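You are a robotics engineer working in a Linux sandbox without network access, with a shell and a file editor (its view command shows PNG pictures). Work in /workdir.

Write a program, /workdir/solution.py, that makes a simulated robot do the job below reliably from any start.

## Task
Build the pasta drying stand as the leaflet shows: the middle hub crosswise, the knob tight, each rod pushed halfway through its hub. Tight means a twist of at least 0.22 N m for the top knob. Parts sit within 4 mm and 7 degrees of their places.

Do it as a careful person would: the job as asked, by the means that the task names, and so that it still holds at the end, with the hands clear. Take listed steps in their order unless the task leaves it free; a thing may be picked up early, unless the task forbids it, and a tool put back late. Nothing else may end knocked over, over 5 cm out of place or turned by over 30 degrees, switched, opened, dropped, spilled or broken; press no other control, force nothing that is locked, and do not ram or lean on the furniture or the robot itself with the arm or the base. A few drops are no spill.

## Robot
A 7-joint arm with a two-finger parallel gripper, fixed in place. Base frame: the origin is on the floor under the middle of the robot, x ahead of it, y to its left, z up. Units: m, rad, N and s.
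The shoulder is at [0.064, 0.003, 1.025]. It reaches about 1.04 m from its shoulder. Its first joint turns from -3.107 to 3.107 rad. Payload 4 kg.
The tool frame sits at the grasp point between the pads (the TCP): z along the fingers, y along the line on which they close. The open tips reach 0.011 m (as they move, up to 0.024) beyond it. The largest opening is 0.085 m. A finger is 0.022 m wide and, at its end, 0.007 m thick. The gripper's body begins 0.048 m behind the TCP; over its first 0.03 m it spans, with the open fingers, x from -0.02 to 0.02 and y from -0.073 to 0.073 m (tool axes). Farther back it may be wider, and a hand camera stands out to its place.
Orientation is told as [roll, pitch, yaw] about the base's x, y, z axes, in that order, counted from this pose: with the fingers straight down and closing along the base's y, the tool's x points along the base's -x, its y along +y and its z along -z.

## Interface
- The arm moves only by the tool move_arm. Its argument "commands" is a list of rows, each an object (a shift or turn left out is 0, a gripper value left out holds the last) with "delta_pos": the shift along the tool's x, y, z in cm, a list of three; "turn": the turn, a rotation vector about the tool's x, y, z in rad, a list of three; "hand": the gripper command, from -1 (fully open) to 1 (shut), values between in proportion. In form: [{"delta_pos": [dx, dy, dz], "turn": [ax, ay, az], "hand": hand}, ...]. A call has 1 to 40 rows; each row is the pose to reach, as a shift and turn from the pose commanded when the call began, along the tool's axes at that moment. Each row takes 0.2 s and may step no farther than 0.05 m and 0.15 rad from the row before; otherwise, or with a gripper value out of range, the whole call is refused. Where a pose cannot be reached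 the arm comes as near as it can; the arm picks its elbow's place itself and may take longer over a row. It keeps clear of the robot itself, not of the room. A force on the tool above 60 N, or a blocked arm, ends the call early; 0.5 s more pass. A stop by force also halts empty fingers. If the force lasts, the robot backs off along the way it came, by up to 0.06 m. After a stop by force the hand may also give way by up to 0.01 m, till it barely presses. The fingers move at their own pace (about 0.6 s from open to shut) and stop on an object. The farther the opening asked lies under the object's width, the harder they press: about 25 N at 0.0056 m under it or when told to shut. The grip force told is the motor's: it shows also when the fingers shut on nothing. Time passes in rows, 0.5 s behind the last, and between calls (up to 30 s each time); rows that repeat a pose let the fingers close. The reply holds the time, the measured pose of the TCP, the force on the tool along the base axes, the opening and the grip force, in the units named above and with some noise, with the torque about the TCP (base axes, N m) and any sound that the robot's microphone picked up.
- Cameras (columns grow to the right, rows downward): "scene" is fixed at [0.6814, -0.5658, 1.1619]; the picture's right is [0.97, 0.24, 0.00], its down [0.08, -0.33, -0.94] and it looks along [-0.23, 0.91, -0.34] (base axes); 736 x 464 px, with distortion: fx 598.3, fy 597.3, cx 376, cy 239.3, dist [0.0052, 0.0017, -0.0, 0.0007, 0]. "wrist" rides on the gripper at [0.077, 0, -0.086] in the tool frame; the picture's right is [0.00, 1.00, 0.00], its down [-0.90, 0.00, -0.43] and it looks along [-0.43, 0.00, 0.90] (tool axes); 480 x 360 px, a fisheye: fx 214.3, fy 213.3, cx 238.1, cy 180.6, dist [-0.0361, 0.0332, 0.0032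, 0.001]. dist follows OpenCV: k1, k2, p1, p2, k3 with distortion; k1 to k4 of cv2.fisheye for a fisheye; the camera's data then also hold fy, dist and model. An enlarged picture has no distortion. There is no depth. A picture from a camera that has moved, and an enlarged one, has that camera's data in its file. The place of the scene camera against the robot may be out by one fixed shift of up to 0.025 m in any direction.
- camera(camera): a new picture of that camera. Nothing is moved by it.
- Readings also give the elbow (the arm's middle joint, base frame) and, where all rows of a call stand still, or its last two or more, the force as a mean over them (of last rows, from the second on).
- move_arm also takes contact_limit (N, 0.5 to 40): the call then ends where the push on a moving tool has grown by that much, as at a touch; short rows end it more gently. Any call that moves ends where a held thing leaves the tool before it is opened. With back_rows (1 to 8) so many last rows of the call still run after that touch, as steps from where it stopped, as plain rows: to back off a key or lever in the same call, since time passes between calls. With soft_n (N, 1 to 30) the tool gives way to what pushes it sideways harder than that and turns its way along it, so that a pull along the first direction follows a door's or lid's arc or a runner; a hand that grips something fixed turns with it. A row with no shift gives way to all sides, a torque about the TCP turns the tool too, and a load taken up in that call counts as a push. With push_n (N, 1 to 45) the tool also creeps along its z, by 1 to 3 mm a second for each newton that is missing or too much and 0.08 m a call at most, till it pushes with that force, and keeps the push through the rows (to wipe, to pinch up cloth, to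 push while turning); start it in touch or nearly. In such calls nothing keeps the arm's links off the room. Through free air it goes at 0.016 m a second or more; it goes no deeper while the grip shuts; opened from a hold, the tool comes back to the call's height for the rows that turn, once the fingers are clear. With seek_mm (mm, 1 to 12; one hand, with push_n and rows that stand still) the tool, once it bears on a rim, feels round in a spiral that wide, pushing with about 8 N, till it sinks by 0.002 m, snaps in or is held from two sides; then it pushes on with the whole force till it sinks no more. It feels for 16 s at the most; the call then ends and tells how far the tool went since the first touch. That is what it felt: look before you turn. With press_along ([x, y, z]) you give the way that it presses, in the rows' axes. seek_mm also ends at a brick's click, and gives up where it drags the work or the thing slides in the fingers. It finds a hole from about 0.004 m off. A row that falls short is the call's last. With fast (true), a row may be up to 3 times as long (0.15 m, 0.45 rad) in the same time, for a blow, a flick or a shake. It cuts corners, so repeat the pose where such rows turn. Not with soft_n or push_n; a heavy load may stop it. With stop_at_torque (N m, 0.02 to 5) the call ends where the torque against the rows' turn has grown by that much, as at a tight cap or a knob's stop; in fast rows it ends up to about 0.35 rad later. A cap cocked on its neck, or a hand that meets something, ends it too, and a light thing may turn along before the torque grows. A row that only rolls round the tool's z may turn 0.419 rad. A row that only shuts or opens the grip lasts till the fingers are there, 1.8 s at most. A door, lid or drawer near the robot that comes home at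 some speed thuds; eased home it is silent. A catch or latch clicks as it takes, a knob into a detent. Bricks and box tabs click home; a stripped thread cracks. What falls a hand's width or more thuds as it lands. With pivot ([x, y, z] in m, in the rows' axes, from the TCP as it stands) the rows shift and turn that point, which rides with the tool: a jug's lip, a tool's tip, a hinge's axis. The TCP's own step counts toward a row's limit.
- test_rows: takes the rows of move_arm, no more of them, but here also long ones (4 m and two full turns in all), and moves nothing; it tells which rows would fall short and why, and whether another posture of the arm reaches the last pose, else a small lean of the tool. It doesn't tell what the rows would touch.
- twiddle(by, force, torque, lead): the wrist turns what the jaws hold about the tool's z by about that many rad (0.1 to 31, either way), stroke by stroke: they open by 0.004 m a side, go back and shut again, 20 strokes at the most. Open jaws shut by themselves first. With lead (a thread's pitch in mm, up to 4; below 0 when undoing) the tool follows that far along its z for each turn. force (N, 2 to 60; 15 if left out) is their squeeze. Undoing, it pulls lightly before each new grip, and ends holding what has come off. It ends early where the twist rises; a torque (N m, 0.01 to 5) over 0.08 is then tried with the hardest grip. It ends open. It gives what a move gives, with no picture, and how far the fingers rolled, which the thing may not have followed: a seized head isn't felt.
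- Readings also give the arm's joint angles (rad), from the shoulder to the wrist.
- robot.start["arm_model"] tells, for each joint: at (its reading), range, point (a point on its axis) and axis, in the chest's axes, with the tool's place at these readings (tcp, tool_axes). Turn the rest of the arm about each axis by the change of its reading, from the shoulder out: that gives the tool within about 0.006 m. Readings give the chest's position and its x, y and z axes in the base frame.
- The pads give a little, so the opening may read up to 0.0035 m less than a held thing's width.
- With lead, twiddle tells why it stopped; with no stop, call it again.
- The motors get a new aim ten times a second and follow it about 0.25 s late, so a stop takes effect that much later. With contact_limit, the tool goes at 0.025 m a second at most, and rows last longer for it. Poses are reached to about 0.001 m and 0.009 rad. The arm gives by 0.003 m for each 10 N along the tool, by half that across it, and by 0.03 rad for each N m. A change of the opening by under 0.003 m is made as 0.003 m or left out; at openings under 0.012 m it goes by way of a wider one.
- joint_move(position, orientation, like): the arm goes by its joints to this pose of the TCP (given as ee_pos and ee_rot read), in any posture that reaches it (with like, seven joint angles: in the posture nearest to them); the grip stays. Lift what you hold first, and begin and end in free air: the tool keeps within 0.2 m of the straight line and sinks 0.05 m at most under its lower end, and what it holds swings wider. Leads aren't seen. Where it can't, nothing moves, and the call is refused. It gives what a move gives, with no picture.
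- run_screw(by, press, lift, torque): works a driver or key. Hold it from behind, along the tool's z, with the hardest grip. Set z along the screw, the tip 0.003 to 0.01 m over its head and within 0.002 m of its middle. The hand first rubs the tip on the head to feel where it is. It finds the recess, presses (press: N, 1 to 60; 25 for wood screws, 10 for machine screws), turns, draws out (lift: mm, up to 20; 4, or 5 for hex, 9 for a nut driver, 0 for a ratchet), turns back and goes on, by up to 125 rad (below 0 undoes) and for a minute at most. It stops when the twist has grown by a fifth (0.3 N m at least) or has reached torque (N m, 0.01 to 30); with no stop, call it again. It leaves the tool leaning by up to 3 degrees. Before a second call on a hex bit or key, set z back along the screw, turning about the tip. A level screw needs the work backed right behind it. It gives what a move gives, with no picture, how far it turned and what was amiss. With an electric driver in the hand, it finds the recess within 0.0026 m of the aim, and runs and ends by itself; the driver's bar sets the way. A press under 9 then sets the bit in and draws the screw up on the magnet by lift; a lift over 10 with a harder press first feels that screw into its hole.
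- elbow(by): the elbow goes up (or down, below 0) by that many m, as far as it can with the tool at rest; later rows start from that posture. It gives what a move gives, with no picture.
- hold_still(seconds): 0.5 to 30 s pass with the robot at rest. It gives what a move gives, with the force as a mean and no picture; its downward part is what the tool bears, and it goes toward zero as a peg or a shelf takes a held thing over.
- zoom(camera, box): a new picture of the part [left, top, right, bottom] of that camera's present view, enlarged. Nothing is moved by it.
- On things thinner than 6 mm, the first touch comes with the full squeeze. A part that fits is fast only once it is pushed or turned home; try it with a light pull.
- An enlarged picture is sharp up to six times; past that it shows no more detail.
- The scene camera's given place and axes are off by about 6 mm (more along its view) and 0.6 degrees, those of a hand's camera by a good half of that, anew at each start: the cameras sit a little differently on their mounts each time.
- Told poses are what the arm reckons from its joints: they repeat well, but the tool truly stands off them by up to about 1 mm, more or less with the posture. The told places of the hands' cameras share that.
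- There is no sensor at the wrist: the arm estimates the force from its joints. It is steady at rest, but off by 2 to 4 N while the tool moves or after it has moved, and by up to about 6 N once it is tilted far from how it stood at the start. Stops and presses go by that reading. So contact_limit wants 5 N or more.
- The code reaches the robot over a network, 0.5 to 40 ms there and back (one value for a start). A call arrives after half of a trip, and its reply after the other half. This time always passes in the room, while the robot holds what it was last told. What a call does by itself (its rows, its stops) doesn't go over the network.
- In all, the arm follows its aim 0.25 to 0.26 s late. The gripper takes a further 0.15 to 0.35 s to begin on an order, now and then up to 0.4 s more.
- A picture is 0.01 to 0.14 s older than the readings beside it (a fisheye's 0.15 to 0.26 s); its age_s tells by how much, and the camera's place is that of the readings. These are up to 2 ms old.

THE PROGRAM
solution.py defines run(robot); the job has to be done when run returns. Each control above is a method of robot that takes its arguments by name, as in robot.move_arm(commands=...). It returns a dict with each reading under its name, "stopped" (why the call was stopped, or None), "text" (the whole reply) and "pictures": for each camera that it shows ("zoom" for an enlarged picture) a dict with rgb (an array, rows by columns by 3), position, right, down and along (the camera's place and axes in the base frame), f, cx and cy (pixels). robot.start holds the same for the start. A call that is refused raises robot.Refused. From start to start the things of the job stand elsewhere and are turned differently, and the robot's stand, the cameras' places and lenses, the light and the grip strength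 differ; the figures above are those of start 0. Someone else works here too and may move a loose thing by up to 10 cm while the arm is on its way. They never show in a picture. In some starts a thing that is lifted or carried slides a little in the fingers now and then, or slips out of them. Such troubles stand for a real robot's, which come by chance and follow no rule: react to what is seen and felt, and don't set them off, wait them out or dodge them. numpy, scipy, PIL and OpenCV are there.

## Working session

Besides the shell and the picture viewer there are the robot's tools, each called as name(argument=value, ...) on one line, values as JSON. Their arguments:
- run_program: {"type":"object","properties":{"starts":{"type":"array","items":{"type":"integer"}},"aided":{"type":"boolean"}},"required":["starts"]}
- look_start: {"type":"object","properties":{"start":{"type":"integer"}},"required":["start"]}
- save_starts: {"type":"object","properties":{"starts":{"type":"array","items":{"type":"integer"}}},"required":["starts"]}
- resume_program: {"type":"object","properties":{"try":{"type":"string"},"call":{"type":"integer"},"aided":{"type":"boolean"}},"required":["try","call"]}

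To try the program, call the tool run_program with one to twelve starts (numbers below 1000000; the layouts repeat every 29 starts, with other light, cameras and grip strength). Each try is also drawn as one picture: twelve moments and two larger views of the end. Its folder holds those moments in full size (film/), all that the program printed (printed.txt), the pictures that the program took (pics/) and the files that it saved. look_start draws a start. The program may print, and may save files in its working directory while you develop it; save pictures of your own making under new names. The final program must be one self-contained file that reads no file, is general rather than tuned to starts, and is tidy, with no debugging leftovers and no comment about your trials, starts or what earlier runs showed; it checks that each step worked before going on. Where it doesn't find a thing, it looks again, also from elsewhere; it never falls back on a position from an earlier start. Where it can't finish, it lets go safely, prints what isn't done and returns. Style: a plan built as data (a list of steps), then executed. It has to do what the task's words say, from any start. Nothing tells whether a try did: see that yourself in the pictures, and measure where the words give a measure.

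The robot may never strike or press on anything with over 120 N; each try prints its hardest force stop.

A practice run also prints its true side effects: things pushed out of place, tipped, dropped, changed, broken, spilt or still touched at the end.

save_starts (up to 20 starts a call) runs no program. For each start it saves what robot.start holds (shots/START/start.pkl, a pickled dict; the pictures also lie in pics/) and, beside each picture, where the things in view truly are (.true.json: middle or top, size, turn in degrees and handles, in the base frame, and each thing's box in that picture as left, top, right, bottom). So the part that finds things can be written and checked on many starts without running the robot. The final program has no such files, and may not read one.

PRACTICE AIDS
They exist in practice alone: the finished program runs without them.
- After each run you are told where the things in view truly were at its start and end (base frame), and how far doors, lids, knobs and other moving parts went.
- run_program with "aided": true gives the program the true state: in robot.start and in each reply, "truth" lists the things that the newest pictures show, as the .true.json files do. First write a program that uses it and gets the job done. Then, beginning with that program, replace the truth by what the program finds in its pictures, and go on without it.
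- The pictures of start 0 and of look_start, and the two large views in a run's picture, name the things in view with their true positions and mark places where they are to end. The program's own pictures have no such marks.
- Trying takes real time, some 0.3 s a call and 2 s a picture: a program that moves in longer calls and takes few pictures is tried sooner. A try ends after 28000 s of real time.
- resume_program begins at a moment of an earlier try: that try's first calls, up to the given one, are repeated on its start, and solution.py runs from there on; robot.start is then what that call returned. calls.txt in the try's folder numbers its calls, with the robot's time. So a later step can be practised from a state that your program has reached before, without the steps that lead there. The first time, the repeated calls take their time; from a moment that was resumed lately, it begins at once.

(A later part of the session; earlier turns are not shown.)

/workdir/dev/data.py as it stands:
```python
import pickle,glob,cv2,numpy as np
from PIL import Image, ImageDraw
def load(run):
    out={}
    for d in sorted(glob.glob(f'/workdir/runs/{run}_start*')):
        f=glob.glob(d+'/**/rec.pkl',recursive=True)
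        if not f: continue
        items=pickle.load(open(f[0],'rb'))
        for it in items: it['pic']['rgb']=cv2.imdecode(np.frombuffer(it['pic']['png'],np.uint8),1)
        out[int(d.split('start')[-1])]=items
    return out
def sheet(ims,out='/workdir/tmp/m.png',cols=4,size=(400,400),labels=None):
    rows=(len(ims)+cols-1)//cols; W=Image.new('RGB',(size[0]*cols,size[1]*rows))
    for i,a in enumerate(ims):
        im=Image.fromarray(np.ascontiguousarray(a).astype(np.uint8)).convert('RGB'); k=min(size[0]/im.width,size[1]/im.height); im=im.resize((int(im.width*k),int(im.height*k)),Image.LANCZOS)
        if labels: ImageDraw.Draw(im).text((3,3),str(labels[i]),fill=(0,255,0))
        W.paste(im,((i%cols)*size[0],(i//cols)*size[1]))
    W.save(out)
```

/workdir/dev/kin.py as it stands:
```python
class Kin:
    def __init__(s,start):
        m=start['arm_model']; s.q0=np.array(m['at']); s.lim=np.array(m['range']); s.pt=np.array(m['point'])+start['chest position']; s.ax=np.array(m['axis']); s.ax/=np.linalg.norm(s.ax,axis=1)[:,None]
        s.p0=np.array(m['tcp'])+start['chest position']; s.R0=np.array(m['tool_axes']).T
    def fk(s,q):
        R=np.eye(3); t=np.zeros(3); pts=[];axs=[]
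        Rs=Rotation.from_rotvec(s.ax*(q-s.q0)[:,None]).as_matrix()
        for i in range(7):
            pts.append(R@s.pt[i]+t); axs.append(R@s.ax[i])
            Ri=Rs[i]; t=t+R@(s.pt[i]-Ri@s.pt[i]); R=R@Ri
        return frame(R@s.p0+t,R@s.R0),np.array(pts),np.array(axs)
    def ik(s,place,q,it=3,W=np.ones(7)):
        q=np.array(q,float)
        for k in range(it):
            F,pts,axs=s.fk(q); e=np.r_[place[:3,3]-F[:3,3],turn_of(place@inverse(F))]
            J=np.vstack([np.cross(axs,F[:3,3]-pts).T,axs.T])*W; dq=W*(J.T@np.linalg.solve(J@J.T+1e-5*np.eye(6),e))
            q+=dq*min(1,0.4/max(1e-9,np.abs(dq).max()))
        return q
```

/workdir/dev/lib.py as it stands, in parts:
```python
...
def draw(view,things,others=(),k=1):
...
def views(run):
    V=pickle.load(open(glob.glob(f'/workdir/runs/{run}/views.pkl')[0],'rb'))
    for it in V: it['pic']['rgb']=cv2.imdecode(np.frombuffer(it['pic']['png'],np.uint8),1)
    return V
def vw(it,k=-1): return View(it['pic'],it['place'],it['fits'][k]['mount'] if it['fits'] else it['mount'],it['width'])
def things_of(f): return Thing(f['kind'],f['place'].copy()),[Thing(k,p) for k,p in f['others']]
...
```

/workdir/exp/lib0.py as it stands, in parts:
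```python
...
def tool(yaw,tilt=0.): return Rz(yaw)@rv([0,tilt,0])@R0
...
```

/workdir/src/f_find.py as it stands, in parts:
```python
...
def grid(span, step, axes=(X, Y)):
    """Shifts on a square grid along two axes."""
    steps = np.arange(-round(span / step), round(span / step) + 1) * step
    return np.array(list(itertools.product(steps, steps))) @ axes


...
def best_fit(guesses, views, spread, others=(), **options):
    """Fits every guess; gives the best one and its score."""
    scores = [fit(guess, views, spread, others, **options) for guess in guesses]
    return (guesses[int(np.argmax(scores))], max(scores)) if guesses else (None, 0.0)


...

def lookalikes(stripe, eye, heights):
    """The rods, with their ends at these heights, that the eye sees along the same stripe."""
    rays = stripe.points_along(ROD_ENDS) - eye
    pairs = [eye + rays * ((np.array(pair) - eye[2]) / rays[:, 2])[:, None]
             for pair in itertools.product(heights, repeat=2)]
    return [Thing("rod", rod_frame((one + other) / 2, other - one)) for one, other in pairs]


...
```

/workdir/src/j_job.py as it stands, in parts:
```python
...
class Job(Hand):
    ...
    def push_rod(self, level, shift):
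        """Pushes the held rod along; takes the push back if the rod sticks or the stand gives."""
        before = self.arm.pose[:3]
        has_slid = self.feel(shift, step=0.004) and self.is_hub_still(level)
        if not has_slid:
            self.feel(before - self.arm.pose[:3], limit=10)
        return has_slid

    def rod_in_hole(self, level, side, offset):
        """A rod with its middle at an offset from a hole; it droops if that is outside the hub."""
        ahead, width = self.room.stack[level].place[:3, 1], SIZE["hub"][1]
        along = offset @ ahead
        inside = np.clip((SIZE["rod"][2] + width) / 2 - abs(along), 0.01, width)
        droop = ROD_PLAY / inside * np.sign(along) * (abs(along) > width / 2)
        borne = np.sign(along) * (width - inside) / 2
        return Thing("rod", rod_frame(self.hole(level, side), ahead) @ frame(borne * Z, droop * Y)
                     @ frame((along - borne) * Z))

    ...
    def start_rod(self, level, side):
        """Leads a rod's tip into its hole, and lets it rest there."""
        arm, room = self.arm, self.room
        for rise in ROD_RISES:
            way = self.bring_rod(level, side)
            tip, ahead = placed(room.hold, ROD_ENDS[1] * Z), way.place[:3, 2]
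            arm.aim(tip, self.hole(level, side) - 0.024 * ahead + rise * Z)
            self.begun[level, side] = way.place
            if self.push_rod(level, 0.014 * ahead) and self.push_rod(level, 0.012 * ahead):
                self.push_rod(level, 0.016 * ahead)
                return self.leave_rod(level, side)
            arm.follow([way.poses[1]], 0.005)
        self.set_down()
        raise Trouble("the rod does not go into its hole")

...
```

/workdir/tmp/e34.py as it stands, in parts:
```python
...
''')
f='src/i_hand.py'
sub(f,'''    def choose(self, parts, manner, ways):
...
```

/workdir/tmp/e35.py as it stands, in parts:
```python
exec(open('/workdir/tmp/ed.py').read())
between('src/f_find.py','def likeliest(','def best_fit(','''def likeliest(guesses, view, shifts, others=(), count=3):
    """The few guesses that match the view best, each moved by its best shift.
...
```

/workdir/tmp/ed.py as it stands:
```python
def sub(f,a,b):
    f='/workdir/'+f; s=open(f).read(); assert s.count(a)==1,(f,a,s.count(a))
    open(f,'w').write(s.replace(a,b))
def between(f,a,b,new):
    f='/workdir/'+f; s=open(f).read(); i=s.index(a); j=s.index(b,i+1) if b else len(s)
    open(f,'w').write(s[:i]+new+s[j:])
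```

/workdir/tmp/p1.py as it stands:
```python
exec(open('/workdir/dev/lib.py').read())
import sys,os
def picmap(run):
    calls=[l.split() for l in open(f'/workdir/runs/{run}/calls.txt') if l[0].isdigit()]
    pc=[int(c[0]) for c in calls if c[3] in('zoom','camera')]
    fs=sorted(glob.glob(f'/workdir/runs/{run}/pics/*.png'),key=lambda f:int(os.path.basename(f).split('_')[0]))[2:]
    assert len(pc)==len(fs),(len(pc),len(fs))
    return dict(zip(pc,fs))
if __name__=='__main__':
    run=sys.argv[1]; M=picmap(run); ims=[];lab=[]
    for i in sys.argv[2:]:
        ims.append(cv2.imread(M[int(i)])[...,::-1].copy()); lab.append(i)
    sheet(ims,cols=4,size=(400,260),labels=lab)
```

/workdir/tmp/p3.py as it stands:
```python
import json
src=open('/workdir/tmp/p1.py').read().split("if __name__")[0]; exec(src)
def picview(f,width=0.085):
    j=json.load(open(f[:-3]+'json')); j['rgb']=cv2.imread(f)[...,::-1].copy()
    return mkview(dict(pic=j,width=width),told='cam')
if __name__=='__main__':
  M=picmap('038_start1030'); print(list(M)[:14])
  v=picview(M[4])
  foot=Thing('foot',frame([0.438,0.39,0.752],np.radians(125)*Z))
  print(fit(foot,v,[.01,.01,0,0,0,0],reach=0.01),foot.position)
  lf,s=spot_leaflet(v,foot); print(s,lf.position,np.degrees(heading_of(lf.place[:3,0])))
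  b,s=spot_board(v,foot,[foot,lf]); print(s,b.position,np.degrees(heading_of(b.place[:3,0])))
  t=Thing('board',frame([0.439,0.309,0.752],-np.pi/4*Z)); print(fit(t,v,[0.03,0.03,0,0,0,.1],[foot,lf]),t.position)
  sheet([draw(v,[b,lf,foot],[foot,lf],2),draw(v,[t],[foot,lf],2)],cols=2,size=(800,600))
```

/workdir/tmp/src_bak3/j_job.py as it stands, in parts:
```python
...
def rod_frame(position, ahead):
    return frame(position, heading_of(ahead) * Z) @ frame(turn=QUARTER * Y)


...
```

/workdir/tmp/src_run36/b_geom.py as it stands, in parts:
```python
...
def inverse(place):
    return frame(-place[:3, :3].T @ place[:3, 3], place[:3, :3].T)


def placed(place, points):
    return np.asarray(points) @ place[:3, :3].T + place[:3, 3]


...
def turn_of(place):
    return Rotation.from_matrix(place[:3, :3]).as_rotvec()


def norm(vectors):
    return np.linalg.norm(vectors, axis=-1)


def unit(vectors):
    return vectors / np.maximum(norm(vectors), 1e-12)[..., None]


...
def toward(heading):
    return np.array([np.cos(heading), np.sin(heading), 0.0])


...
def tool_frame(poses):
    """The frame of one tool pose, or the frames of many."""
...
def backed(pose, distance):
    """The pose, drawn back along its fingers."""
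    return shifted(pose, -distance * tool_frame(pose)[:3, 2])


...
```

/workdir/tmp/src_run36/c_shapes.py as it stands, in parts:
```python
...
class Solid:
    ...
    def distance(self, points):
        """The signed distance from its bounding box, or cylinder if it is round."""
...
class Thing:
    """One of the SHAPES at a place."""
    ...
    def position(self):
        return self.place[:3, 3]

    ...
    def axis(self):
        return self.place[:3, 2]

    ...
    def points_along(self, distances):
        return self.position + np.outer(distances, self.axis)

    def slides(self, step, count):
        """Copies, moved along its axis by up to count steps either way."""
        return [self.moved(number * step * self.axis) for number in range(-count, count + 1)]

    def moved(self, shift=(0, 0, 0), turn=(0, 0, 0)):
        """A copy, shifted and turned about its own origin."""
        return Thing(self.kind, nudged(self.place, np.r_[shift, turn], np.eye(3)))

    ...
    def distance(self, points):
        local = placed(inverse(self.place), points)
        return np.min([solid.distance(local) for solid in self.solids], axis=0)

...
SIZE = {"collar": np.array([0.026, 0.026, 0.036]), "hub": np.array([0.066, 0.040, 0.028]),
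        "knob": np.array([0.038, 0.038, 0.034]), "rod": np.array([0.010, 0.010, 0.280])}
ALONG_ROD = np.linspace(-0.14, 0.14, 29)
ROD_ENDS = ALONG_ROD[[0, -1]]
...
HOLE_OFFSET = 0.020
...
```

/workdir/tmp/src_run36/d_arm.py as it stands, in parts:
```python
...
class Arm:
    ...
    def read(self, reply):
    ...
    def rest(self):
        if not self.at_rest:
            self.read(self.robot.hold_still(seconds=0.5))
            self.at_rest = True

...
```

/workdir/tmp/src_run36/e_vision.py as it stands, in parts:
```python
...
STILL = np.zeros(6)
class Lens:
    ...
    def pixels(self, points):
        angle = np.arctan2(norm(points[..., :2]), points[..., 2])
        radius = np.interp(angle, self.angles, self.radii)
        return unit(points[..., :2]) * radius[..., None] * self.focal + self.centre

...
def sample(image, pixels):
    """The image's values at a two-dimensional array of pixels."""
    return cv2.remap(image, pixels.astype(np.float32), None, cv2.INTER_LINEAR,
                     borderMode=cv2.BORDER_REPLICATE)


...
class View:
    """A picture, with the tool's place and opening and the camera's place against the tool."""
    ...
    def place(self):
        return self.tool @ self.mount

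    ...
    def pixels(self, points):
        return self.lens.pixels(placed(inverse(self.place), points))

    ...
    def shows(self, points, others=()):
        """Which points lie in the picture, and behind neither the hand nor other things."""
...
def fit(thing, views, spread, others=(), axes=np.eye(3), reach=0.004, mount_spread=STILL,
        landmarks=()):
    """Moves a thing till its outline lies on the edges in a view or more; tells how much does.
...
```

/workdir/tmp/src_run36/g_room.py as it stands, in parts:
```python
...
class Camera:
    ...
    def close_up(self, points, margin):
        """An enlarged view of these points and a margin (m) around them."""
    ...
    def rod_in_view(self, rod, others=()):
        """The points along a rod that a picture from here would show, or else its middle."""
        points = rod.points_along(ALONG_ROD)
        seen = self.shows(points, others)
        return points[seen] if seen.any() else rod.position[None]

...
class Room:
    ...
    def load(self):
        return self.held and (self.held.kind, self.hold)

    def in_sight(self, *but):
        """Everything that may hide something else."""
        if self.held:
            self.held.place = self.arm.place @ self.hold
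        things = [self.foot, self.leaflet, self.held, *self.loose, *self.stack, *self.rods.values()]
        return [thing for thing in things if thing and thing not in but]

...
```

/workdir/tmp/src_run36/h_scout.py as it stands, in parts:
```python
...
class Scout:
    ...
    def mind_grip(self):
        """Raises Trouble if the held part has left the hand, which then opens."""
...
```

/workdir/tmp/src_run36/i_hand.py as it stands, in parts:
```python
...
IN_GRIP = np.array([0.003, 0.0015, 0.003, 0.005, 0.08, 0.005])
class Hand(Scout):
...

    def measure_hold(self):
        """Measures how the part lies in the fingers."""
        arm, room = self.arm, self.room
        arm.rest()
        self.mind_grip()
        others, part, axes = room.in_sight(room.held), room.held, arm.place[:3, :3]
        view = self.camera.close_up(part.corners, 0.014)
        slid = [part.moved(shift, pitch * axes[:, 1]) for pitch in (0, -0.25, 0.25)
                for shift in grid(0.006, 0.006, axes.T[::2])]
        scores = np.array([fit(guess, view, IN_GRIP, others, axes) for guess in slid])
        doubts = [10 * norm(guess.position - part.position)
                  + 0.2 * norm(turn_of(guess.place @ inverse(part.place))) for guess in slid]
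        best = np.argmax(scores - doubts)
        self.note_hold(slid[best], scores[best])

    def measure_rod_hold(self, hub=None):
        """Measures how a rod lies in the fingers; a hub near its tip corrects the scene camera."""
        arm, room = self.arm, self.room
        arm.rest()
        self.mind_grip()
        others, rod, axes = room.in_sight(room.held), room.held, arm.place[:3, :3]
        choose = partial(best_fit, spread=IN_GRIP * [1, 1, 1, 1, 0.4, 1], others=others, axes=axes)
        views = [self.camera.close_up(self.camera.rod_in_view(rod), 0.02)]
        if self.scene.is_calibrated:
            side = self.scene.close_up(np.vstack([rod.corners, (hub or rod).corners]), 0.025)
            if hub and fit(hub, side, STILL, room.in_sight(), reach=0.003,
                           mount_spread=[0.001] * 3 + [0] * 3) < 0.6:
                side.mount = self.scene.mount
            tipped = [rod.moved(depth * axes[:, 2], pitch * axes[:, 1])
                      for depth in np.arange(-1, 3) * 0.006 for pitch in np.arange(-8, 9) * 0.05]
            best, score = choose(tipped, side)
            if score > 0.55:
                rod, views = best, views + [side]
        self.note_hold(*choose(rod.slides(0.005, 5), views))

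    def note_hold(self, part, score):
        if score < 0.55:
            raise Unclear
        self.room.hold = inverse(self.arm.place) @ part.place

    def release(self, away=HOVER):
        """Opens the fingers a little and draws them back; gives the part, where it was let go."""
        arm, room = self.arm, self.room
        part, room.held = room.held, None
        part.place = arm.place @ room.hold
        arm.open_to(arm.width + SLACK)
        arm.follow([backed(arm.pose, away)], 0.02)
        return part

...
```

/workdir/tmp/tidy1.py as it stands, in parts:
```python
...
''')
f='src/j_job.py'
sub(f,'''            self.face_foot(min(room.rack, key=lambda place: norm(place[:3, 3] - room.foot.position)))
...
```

```bash
cd /workdir && cat > tmp/r2.py <<'EOF'
exec(open('/workdir/tmp/p3.py').read().split("if __name__=='__main__':\n  M")[0])
def test(v,hub,others,hole,ahead):
    out=unit(hole-hub.position)
    top=hole+0.014*Z+np.array([a*ahead+b*out for a in (-0.018,-0.015,-0.012) for b in (-0.002,0,0.002)])
    before=hole+0.005*Z+np.array([a*ahead for a in (-0.023,-0.026)])
    seen=v.shows(top+0.0012*Z,others); sb=v.shows(before,others)
    t=sample(v.tints['red'],v.pixels(top)[None])[0]; b=sample(v.tints['red'],v.pixels(before)[None])[0]
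    return seen.sum(),sb.sum(),(np.median(t[seen]) if seen.any() else np.nan),np.median(b)
R=[];W=[]
for f in sorted(glob.glob('/workdir/runs/03[56]*/views.pkl')):
    V=pickle.load(open(f,'rb'))
    for i,it in enumerate(V):
        for x in it['fits']:
            if it['name']=='scene' and x['kind']=='rod' and x is it['fits'][0]:
                it['pic']['rgb']=cv2.imdecode(np.frombuffer(it['pic']['png'],np.uint8),1); v=vw(it,0); t,o=things_of(x)
                p=t.points_along(ALONG_ROD[1:-1]); p=p[v.shows(p,o)]
                if len(p):
                    l=np.log(sample(v.rgb,v.pixels(p)[None])[0]+8); W.append((np.median(l[:,0]-l[:,2]),x['score'],f.split('/')[-2],i))
        if it['name']=='wrist' and it['fits'] and it['fits'][0]['kind']=='hub' and it['width']<0.012:
            hub,o=things_of(it['fits'][0]); held=[t for t in o if t.kind=='rod' and t.distance(it['place'][:3,3])<0.02]
            if not held: continue
            tip=held[0].points_along(ROD_ENDS)[1]; l=placed(inverse(hub.place),tip)
            if abs(l[1])<0.021 and abs(l[2])<0.01:
                it['pic']['rgb']=cv2.imdecode(np.frombuffer(it['pic']['png'],np.uint8),1); v=vw(it,0)
                ahead=hub.place[:3,1]*np.sign(hub.place[:3,1]@held[0].axis); hole=placed(hub.place,np.sign(l[0])*HOLE_OFFSET*X)
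                R.append((round(hub.position[2],2),(tip-hole)@ahead,*test(v,hub,[t for t in o if t is not held[0]],hole,ahead)))
R=np.array(R); print(len(R))
for z in (0.87,0.94,1.0):
    r=R[(abs(R[:,0]-z)<0.015)&(R[:,1]>-0.003)]; d=r[:,4]-r[:,5]
    print(z,len(r),'seen',np.bincount(r[:,2].astype(int)),'top',np.nanpercentile(r[:,4],[0,5,50]),'rod',np.percentile(r[:,5],[0,50,100]),'diff',np.nanpercentile(d,[0,2,10,50]))
W.sort(); print([(round(a,2),round(b,2),c,d) for a,b,c,d in W[:6]],np.percentile([w[0] for w in W],[5,50,100]))
C=pickle.load(open('/workdir/tmp/c1032.pkl','rb')); o=[Thing(k,p) for k,p in C[-1]]; hub=o[7]; M=picmap('038_start1032')
for c in (694,697,700):
    v=picview(M[c],0.01); v.mount=C[0][0][2]
    h,s=best_fit([hub.moved([a,b,0],y*Z) for y in (-0.1,-0.05,0) for a,b in ((0,0),(-.003,.003))],v,[0.003,0.003,0,0,0,0.05],[x for x in o if x is not hub])
    ahead=h.place[:3,1]*np.sign(h.place[:3,1]@toward(0.9)); hole=min((placed(h.place,s*HOLE_OFFSET*X) for s in(1,-1)),key=lambda p:p[0])
    print(c,s,test(v,h,[x for x in o if x is not hub],hole,ahead))
p,t,m=C[0][1]; v=View(p,t,m,0.01); print('counter',np.log(v.rgb[72*v.rgb.shape[0]//250,v.rgb.shape[1]*2//5]+8))
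EOF
time python3 tmp/r2.py
```

```text
342
0.87 76 seen [ 9  0  1 10  0  2 12 12  3 27] top [0.67 0.74 0.94] rod [-0.41 -0.2   0.  ] diff [0.79 0.84 0.92 1.16]
0.94 76 seen [10  0  0  7  0  4  9 10  2 34] top [0.6  0.69 0.93] rod [-0.4  -0.21  0.01] diff [0.77 0.92 0.99 1.12]
1.0 76 seen [ 0  0  0  0  0  0  0  0  0 76] top [0.66 0.71 1.07] rod [-0.32 -0.15  0.02] diff [0.7  0.75 0.85 1.2 ]
[(np.float32(0.49), 0.95, '035_start230', 106), (np.float32(0.68), 0.74, '035_start230', 145), (np.float32(1.09), 0.89, '035_start231', 102)] [0.51 0.68 1.09]
694 0.6104177981716112 (np.int64(9), np.int64(2), np.float32(-0.03223491), np.float32(-0.038497873))
697 0.587548218074175 (np.int64(9), np.int64(2), np.float32(-0.03526452), np.float32(-0.0343509))
700 0.5929736435100939 (np.int64(9), np.int64(2), np.float32(-0.024744596), np.float32(-0.017187621))
counter [4.67 4.64 4.58]
real	0m4.800s
user	0m4.761s
sys	0m0.148s
```

```bash
cd /workdir && python3 - <<'EOF'
exec(open('/workdir/tmp/ed.py').read())
between('src/i_hand.py','    def measure_hold(self):','    def release(','''    def measure_hold(self):
        """Measures how the part lies in the fingers."""
        arm, room = self.arm, self.room
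        arm.rest()
        self.mind_grip()
        others, part, axes = room.in_sight(room.held), room.held, arm.place[:3, :3]
        view = self.camera.close_up(part.corners, 0.014)
        slid = [part.moved(shift, pitch * axes[:, 1]) for pitch in (0, -0.25, 0.25)
                for shift in grid(0.006, 0.006, axes.T[::2])]
        self.note_hold([(guess, fit(guess, view, IN_GRIP, others, axes)) for guess in slid])

    def measure_rod_hold(self, hub=None):
        """Measures how a rod lies in the fingers; a hub near its tip corrects the scene camera."""
        arm, room = self.arm, self.room
        arm.rest()
        self.mind_grip()
        others, rod, axes = room.in_sight(room.held), room.held, arm.place[:3, :3]
        freedom = dict(spread=IN_GRIP * [1, 1, 1, 1, 0.4, 1], others=others, axes=axes)
        views, guesses = [self.camera.close_up(self.camera.rod_in_view(rod), 0.02)], [rod]
        if self.scene.is_calibrated:
            side = self.scene.close_up(np.vstack([rod.corners, (hub or rod).corners]), 0.025)
            if hub and fit(hub, side, STILL, room.in_sight(), reach=0.003,
                           mount_spread=[0.001] * 3 + [0] * 3) < 0.6:
                side.mount = self.scene.mount
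            tipped = [rod.moved(depth * axes[:, 2], pitch * axes[:, 1])
                      for depth in np.arange(-1, 3) * 0.006 for pitch in np.arange(-8, 9) * 0.05]
            seen = wooden_rods(tipped, side, **freedom)
            if seen:
                views, guesses = views + [side], seen[:3]
        self.note_hold([best_fit(guess.slides(0.005, 5), views, **freedom) for guess in guesses])

    def note_hold(self, fits):
        """Takes the best of some fits for the held part; the farther it has slid, the worse."""
        held = self.room.held
        merits = [score - 10 * norm(part.position - held.position)
                  - 0.2 * norm(turn_of(part.place @ inverse(held.place))) for part, score in fits]
        part, score = fits[np.argmax(merits)]
        if score < 0.55:
            raise Unclear
        self.room.hold = inverse(self.arm.place) @ part.place

''')
sub('src/f_find.py','''def lookalikes(''','''def wooden_rods(guesses, view, **freedom):
    """Fits guesses at a rod; gives the distinct ones on a wood-coloured stripe, the best first."""
    scores, rods = [fit(guess, view, **freedom) for guess in guesses], []
    for score, rod in sorted(zip(scores, guesses), key=lambda pair: -pair[0]):
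        points = rod.points_along(ALONG_ROD[3:-3])
        red, _, blue = np.log(sample(view.rgb, view.pixels(points)[None])[0] + 8).T
        is_new = all(other.distance(points).max() > -0.002 for other in rods)
        if score > 0.55 and np.median(red - blue) > 0.25 and is_new:
            rods.append(rod)
    return rods


def lookalikes(''')
sub('src/j_job.py','''    def rod_in_hole(self''','''    def has_entered(self, level, side, ahead):
        """Whether the held rod goes in under the hub's red top, as far as that is to be seen."""
        room, hole = self.room, self.hole(level, side)
        view = self.camera.close_up(hole, 0.04)
        before = hole + SIZE["rod"][0] / 2 * Z - 0.025 * ahead
        top = hole + SIZE["hub"][2] / 2 * Z - 0.015 * ahead + grid(0.002, 0.002)
        top = top[view.shows(top + 0.001 * Z, room.in_sight(room.held, room.stack[level]))]
        red = sample(view.tints["red"], view.pixels(np.vstack([before, top]))[None])[0]
        return len(top) < 3 or np.median(red[1:]) > red[0] + 0.35

    def rod_in_hole(self''')
sub('src/j_job.py','''            if self.push_rod(level, 0.014 * ahead) and self.push_rod(level, 0.012 * ahead):
''','''            if (self.push_rod(level, 0.014 * ahead) and self.push_rod(level, 0.012 * ahead)
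                    and self.has_entered(level, side, ahead)):
''')
EOF
awk 'length>100' src/*.py
cat > tmp/r3.py <<'EOF'
exec(open('/workdir/dev/lib.py').read())
def new(w,side,rod,others):
    axes=w.tool[:3,:3]; freedom=dict(spread=IN_GRIP*[1,1,1,1,0.4,1],others=others,axes=axes)
    tipped=[rod.moved(d*axes[:,2],p*axes[:,1]) for d in np.arange(-1,3)*0.006 for p in np.arange(-8,9)*0.05]
    seen=wooden_rods(tipped,side,**freedom); views,gs=([w,side],seen[:3]) if seen else ([w],[rod])
    fits=[best_fit(g.slides(0.005,5),views,**freedom) for g in gs]
    m=[s-10*norm(p.position-rod.position)-0.2*norm(turn_of(p.place@inverse(rod.place))) for p,s in fits]
    return fits[np.argmax(m)],len(seen)
def warmth(rod,v):
    r,_,b=np.log(sample(v.rgb,v.pixels(rod.points_along(ALONG_ROD[3:-3]))[None])[0]+8).T; return np.median(r-b)
C=pickle.load(open('/workdir/tmp/c1032.pkl','rb')); o=[Thing(k,p) for k,p in C[-1]]
hold=inverse(tool_frame(backed(np.r_[0.02*X,0,0,0.44],0.012)))@rod_frame(np.zeros(3),X)
for c in C[:-1]:
    w,side=[View(p,t,m,0.01) for p,t,m in c]; rod=Thing('rod',w.tool@hold); (b,s),n=new(w,side,rod,o); hold=inverse(w.tool)@b.place
    print('1032 %.2f n%d'%(s,n),(b.position-rod.position)*1000,'pitch %.1f warm %.2f'%(np.degrees(np.arcsin(b.axis[2])),warmth(b,side)))
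W=[];N=0;D=[];cases=[]
for f in sorted(glob.glob('/workdir/runs/03[3-6]*/views.pkl')+glob.glob('/workdir/runs/02[89]*/views.pkl')):
    V=pickle.load(open(f,'rb')); k=0
    for i,it in enumerate(V):
        rf=[x for x in it['fits'] if x['kind']=='rod']
        if it['name']=='scene' and len(rf)==2 and rf[1]['score']>0.6:
            dec=lambda it: it['pic'].update(rgb=cv2.imdecode(np.frombuffer(it['pic']['png'],np.uint8),1))
            dec(it); side=vw(it); old,o=things_of(rf[1]); W.append((round(float(warmth(old,side)),2),f.split('/')[-2],i)); k+=1
            if k in (3,10) and '/03' in f:
                dec(V[i-1]); w=vw(V[i-1]); axes=w.tool[:3,:3]; rod=Thing('rod',rf[0]['first']).moved(-0.006*axes[:,2],0.4*axes[:,1])
                (b,s),n=new(w,side,rod,o); D.append((norm(b.points_along([0.14])-old.points_along([0.14]))[0]*1000,n))
W.sort(); print(len(W),W[:8],np.percentile([w[0] for w in W],[5,50]))
D=np.array(D); print(len(D),np.sort(D[:,0])[-6:],np.bincount(D[:,1].astype(int)))
EOF
time python3 tmp/r3.py
```

```text
1032 0.94 n2 [-0.37 -0.05 -0.83] pitch 1.0 warm 0.88
1032 0.93 n1 [-0.98 -1.27 -6.15] pitch 13.9 warm 0.93
1032 0.86 n1 [0.89 1.13 0.92] pitch 14.1 warm 0.91
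1032 0.94 n1 [-0.06 -0.03 -1.44] pitch 18.5 warm 0.88
276 [(0.03, '035_start211', 142), (0.04, '035_start211', 137), (0.05, '035_start211', 139), (0.06, '035_start211', 144), (0.08, '035_start213', 116), (0.1, '035_start206', 117), (0.15, '035_start211', 122), (0.18, '035_start206', 103)] [0.32 0.57]
40 [0.09 0.09 0.22 1.12 1.43 9.12] [ 1 23  8  6  0  1  0  0  1]
real	3m57.396s
user	3m54.762s
sys	0m0.321s
```

```bash
cd /workdir && python3 - <<'EOF'
exec(open('/workdir/dev/lib.py').read())
ims=[]
for r,i in (('035_start211',142),('035_start213',116),('035_start206',117)):
    V=views(r); it=V[i]; t,o=things_of([x for x in it['fits'] if x['kind']=='rod'][1]); ims.append(draw(vw(it),[t],o))
sheet(ims,cols=3,size=(520,330))
EOF
```

```text
(no output)
```

View /workdir/tmp/m.png

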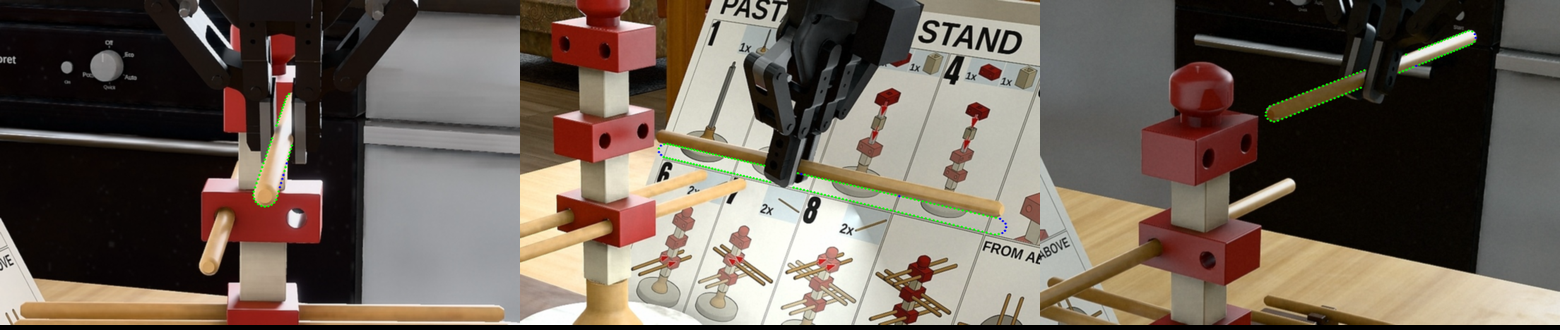

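```bash
cd /workdir && python3 - <<'EOF'
exec(open('/workdir/tmp/ed.py').read())
between('src/f_find.py','def wooden_rods(','def lookalikes(','''def looks_wooden(rod, view, others):
    """Whether most of what the view shows of a rod has the colour of wood, or is glaring."""
    points = rod.points_along(ALONG_ROD[1:-1])
    red, _, blue = sample(view.rgb, view.pixels(points)[None])[0].T + 8
    seen = view.shows(points, others)
    return np.sum(((red > 1.25 * blue) | (red > 235))[seen]) > seen.sum() / 2


def distinct_rods(guesses, view, **freedom):
    """Fits guesses at a rod; gives those that fit, no two in the same place, the best first."""
    scores, rods = [fit(guess, view, **freedom) for guess in guesses], []
    for score, rod in sorted(zip(scores, guesses), key=lambda pair: -pair[0]):
        points = rod.points_along(ALONG_ROD[3:-3])
        if score > 0.55 and all(other.distance(points).max() > -0.002 for other in rods):
            rods.append(rod)
    return rods


''')
sub('src/i_hand.py','''            seen = wooden_rods(tipped, side, **freedom)
            if seen:
                views, guesses = views + [side], seen[:3]
''','''            guesses += [guess for guess in distinct_rods(tipped, side, **freedom)
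                        if looks_wooden(guess, side, others)][:3]
            if len(guesses) > 1:
                views.append(side)
''')
EOF
cat > tmp/r3.py <<'EOF'
exec(open('/workdir/dev/lib.py').read())
def new(w,side,rod,others):
    axes=w.tool[:3,:3]; freedom=dict(spread=IN_GRIP*[1,1,1,1,0.4,1],others=others,axes=axes)
    tipped=[rod.moved(d*axes[:,2],p*axes[:,1]) for d in np.arange(-1,3)*0.006 for p in np.arange(-8,9)*0.05]
    gs=[rod]+[g for g in distinct_rods(tipped,side,**freedom) if looks_wooden(g,side,others)][:3]; views=[w,side] if len(gs)>1 else [w]
    fits=[best_fit(g.slides(0.005,5),views,**freedom) for g in gs]
    m=[s-10*norm(p.position-rod.position)-0.2*norm(turn_of(p.place@inverse(rod.place))) for p,s in fits]
    return fits[np.argmax(m)],len(gs)-1
C=pickle.load(open('/workdir/tmp/c1032.pkl','rb')); o=[Thing(k,p) for k,p in C[-1]]
hold=inverse(tool_frame(backed(np.r_[0.02*X,0,0,0.44],0.012)))@rod_frame(np.zeros(3),X)
for c in C[:-1]:
    w,side=[View(p,t,m,0.01) for p,t,m in c]; rod=Thing('rod',w.tool@hold); (b,s),n=new(w,side,rod,o); hold=inverse(w.tool)@b.place
    print('1032 %.2f n%d'%(s,n),(b.position-rod.position)*1000,'pitch %.1f'%np.degrees(np.arcsin(b.axis[2])))
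N=0;D=[]
def terr(it,t):
    T=[x for x in it['truth'] or [] if x['name']=='drying rod']
    if not T: return None
    x=min(T,key=lambda x:norm(x['centre']-t.position)); return (t.position-x['centre'])*1000
for f in sorted(glob.glob('/workdir/runs/03[3-6]*/views.pkl')):
    V=pickle.load(open(f,'rb')); k=0; run=f.split('/')[-2]
    for i,it in enumerate(V):
        rf=[x for x in it['fits'] if x['kind']=='rod']
        if it['name']=='scene' and len(rf)==2:
            dec=lambda it: it['pic'].update(rgb=cv2.imdecode(np.frombuffer(it['pic']['png'],np.uint8),1))
            dec(it); side=vw(it); old,o=things_of(rf[1]); k+=1; N+=1; e=terr(it,old); wood=looks_wooden(old,side,o); bad=e is not None and norm(e)>4
            if k==5 or not wood or bad:
                dec(V[i-1]); w=vw(V[i-1]); axes=w.tool[:3,:3]; rod=Thing('rod',rf[0]['first']).moved(-0.006*axes[:,2],0.4*axes[:,1])
                (b,s),n=new(w,side,rod,o); d=norm(b.points_along([0.14])-old.points_along([0.14]))[0]*1000; D.append(d)
                if not wood or bad or d>1: print(run,i,'wood',wood,'old %.2f'%rf[1]['score'],e,'new %.2f n%d'%(s,n),terr(it,b),'d %.1f'%d,flush=True)
print(N,len(D),np.median(D))
EOF
time python3 tmp/r3.py
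```

```text
1032 0.94 n2 [-0.31  0.03 -0.82] pitch 1.0
1032 0.93 n1 [-1.02 -1.34 -6.15] pitch 13.9
1032 0.87 n1 [0.6  0.77 0.81] pitch 14.1
1032 0.94 n1 [ 0.22  0.3  -1.34] pitch 18.5
035_start210 135 wood True old 0.88 [-3.9   8.09 -1.33] new 0.89 n2 [-0.39  0.16 -1.31] d 8.7
035_start211 144 wood True old 0.94 [-5.55  3.76  1.17] new 0.93 n3 [ 1.63 -0.07 -0.13] d 8.1
035_start213 116 wood False old 0.90 [ 2.04 -1.24 -9.15] new 0.86 n1 [0.19 0.18 1.28] d 10.7
035_start230 143 wood True old 0.81 [-10.29  12.9    4.93] new 0.81 n3 [-10.28  12.89   4.91] d 0.0
252 24 0.03947544543541913
real	3m1.142s
user	2m59.700s
sys	0m0.280s
```

```bash
cd /workdir && ls src && wc -l src/*.py && awk 'length>100' src/*.py; cat build.sh; cat dev/fake.py | head -120
```

```text
a_head.py
b_geom.py
c_shapes.py
d_arm.py
e_vision.py
f_find.py
g_room.py
h_scout.py
i_hand.py
j_job.py
   18 src/a_head.py
   92 src/b_geom.py
  182 src/c_shapes.py
  125 src/d_arm.py
  199 src/e_vision.py
  208 src/f_find.py
  290 src/g_room.py
  297 src/h_scout.py
  213 src/i_hand.py
  406 src/j_job.py
 2030 total
#!/bin/bash
# ./build.sh [dev] [extra python]
cd /workdir; cat src/[a-z]_*.py > solution.py
if [ "$1" = dev ]; then
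  echo "_TRACED = 'find_stand_again scan search calibrate look_again measure_end find_in_hole measure_hold measure_rod_hold calibrate_scene scan_rack scan_strays measure_stand set_down is_seated turn_knob find_on_post start_rod stroke push_rod is_centred release fetch'.split()" >> solution.py
  cat dev/trace.py >> solution.py; echo "$2" >> solution.py
fi
python3 -m py_compile solution.py && wc -l solution.py
# kinematic dry run of the planner on the true layouts
import sys, json, pickle, time
exec(open('/workdir/dev/lib.py').read())
exec(open('/workdir/dev/kin.py').read())
class Fake:
    class Refused(Exception): pass
    def __init__(s, n):
        s.start = pickle.load(open(f'/workdir/shots/{n}/start.pkl','rb')); s.arm = Arm(s); s.place = s.arm.place; s.width = 0.085; s.rows = 0; s.job = None
        s.K = Kin(s.start); s.q = s.K.ik(s.place, s.arm.joints); s.q3 = 0; s.short = 0; s.swings = []; s.lim = 9
    def reply(s, stopped=None):
        return {'ee_pos': s.place[:3,3], 'ee_rot': Rotation.from_matrix(s.place[:3,:3] @ READING_ZERO).as_euler('xyz'), 'grip_width': s.width, 'joint angles': s.q.copy(), 'stopped': stopped}
    def move_arm(s, commands, **k):
        base = s.place; prev = np.eye(4)
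        for c in commands:
            st = frame(np.array(c.get('delta_pos', [0,0,0]))/100, c.get('turn', [0,0,0])); d = inverse(prev) @ st
            assert norm(d[:3,3]) <= 0.05 and norm(turn_of(d)) <= 0.15, d
            q = s.K.ik(base @ prev @ frame(d[:3,3]/2, turn_of(d)/2), s.q, 2); q = s.K.ik(base @ st, q, 2); prev = st
            m = np.minimum(q - s.K.lim[:,0], s.K.lim[:,1] - q)
            if s.swings: s.lim = min(s.lim, m.min()); s.q3 = max(s.q3, abs(q[2]))
            if m.min() < -0.03: s.short += 1; print('  short', q, tool_pose(base@st)); break
            s.q = q; s.place = base @ st; s.rows += 1
            if 'hand' in c: s.width = (1 - c['hand']) * 0.0425 or s.job.next_width
        return s.reply()
    def hold_still(s, seconds): return s.reply()
    def joint_move(s, position, orientation, like):
        s.place = frame(position, Rotation.from_euler('xyz', orientation).as_matrix() @ READING_ZERO); q = s.K.ik(s.place, like, 6)
        d = max(norm(placed(s.K.fk(x)[0], [[0,0,0],[.16,0,0],[-.12,0,0]]) - placed(s.place, [[0,0,0],[.16,0,0],[-.12,0,0]])).max() for x in np.linspace(s.q, q, 7)[1:])
        s.swings.append('%.1f:%d/%d' % (s.q[2], 1000*d, 1000*min(9, s.job.room.gaps(s.job.arm.pose)[0] if s.job.room.foot else 9))); s.q = q
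        return s.reply()
    def elbow(s, by):
        top = s.arm.posture(s.place[None])[1][0][2]; s.nel += 1
        for _ in range(80):
            F, pts, axs = s.K.fk(s.q)
            if pts[3][2] > top - 0.006: break
            J = np.vstack([np.cross(axs, F[:3,3]-pts).T, axs.T]); n = np.linalg.svd(J)[2][-1]
            q = max((s.K.ik(s.place, s.q + k*n, 1) for k in (0.05, -0.05)), key=lambda q: s.K.fk(q)[1][3][2])
            if s.K.fk(q)[1][3][2] < pts[3][2]: break
            s.q = q
        return s.reply()
    nel = 0
    def twiddle(s, **k): s.width = 0.054; return s.reply('torque')
class Dry(Job):
    def find_stand(s):
        r = s.room; T = s.T; s.overlook(0.8)
        r.foot = true_things(T, 'foot')[0]; yaw = heading_of(r.foot.place[:3,0]); yaw += round((s.arm.azimuth(r.foot.position) - yaw) / QUARTER) * QUARTER
        r.foot.place = frame(r.foot.position, yaw*Z)
        rods = true_things(T, 'rod'); u = toward(-np.pi/4); c = np.mean([x.position for x in rods], 0)
        b = c - 0.27*u; b[2] = 0.752; r.board = Thing('board', frame(b, -np.pi/4*Z)); r.tops = [r.board, Thing('table', r.board.place)]
        v = toward(np.pi/4); l = b + 0.165*v + LEAF*u; l[2] = 0.7455
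        r.leaflet = Thing('leaflet', frame(l, -np.pi/4*Z) @ frame(turn=-0.523*X))
        tops, r.tops = r.tops, []
        for lean, turn in CALIBRATION:
            pose = s.arm.pose_of(tool_frame(np.r_[r.foot.position + STUD_TOP * Z, s.arm.azimuth(r.foot.position), 0, lean]) @ frame(-0.06 * Z, turn * Z))
            if s.arm.ease(pose)[0] > 0: s.go(pose)
        r.tops = tops; s.n = 0; s.scan = lambda: None
        lengthwise = [placed(r.board.place, [x, 0, 0]) for x in (-0.25, 0, 0.25)]
        for spot in sorted(lengthwise, key=lambda spot: norm(spot - s.arm.pose[:3])): next(s.sights(spot, 0.42, 0, r.in_sight()))
        r.loose = [t for t in true_things(T) if t.kind in ('collar','hub','knob')] + [Thing('rod', rod_frame(x.position, v)) for x in rods]
    def search(s, kinds): pass
    def look_again(s, part): return True
    def close_on(s, g):
        s.next_width = g.width; s.out.append('%s[%d,%d,w%d,d%d%s]' % (g.part.kind[0], np.degrees(g.pose[3]), np.degrees(g.pose[5]), g.width*1000, round(norm(g.hold[:3,3])*1000), '')); Job.close_on(s, g)
    def measure_hold(s, *a): pass
    measure_rod_hold = calibrate_scene = measure_hold
    def measure_stand(s): pass
    def measure_hub(s, level): return s.room.stack[level].moved()
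    def measure_end(s, rod): return True
    def knob_gap(s): return 0
    def set_down(s, *a): s.out.append('SETDOWN'); Job.set_down(s, *a)
    def is_seated(s, level):
        next(s.sights(s.room.stack[level].position, 0.2, 0.6, s.room.in_sight())); return True
    def release(s, *a, **k):
        s.out.append('>(%d,%d,%d)' % tuple(np.degrees(s.arm.pose[3:]))); return Job.release(s, *a, **k)
TRIES = 2; LEAF = 0.0; QUIET = int(__import__("os").environ.get("Q",1))
PLAN = [p._replace(check=getattr(Dry, p.check.__name__)) for p in PLAN]
if __name__ == '__main__':
  for n in map(int, sys.argv[1:]):
    f = Fake(n); j = f.job = Dry(f); j.out = []; j.T = json.load(open(f'/workdir/shots/{n}/pics/000_scene.true.json'))['things']; t = time.time()
    ok = all(j.carry_out(step) or print('FAILED', step.what) for step in PLAN)
    print(n, ok, f.rows, '%.0fs' % (time.time() - t), 'q3 %.2f lim %.2f short %d el %d' % (f.q3, f.lim, f.short, f.nel), ' '.join(f.swings[1:]), '' if QUIET else ' '.join(j.out).replace(' >', '>') if len(sys.argv) < 5 or not ok else (len(j.out), j.out.count('SETDOWN'), [o for o in j.out if o[0]=='r' and ',25,' not in o and ',26,' not in o or o[0]=='>' and ',0,' not in o]), flush=True)
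```

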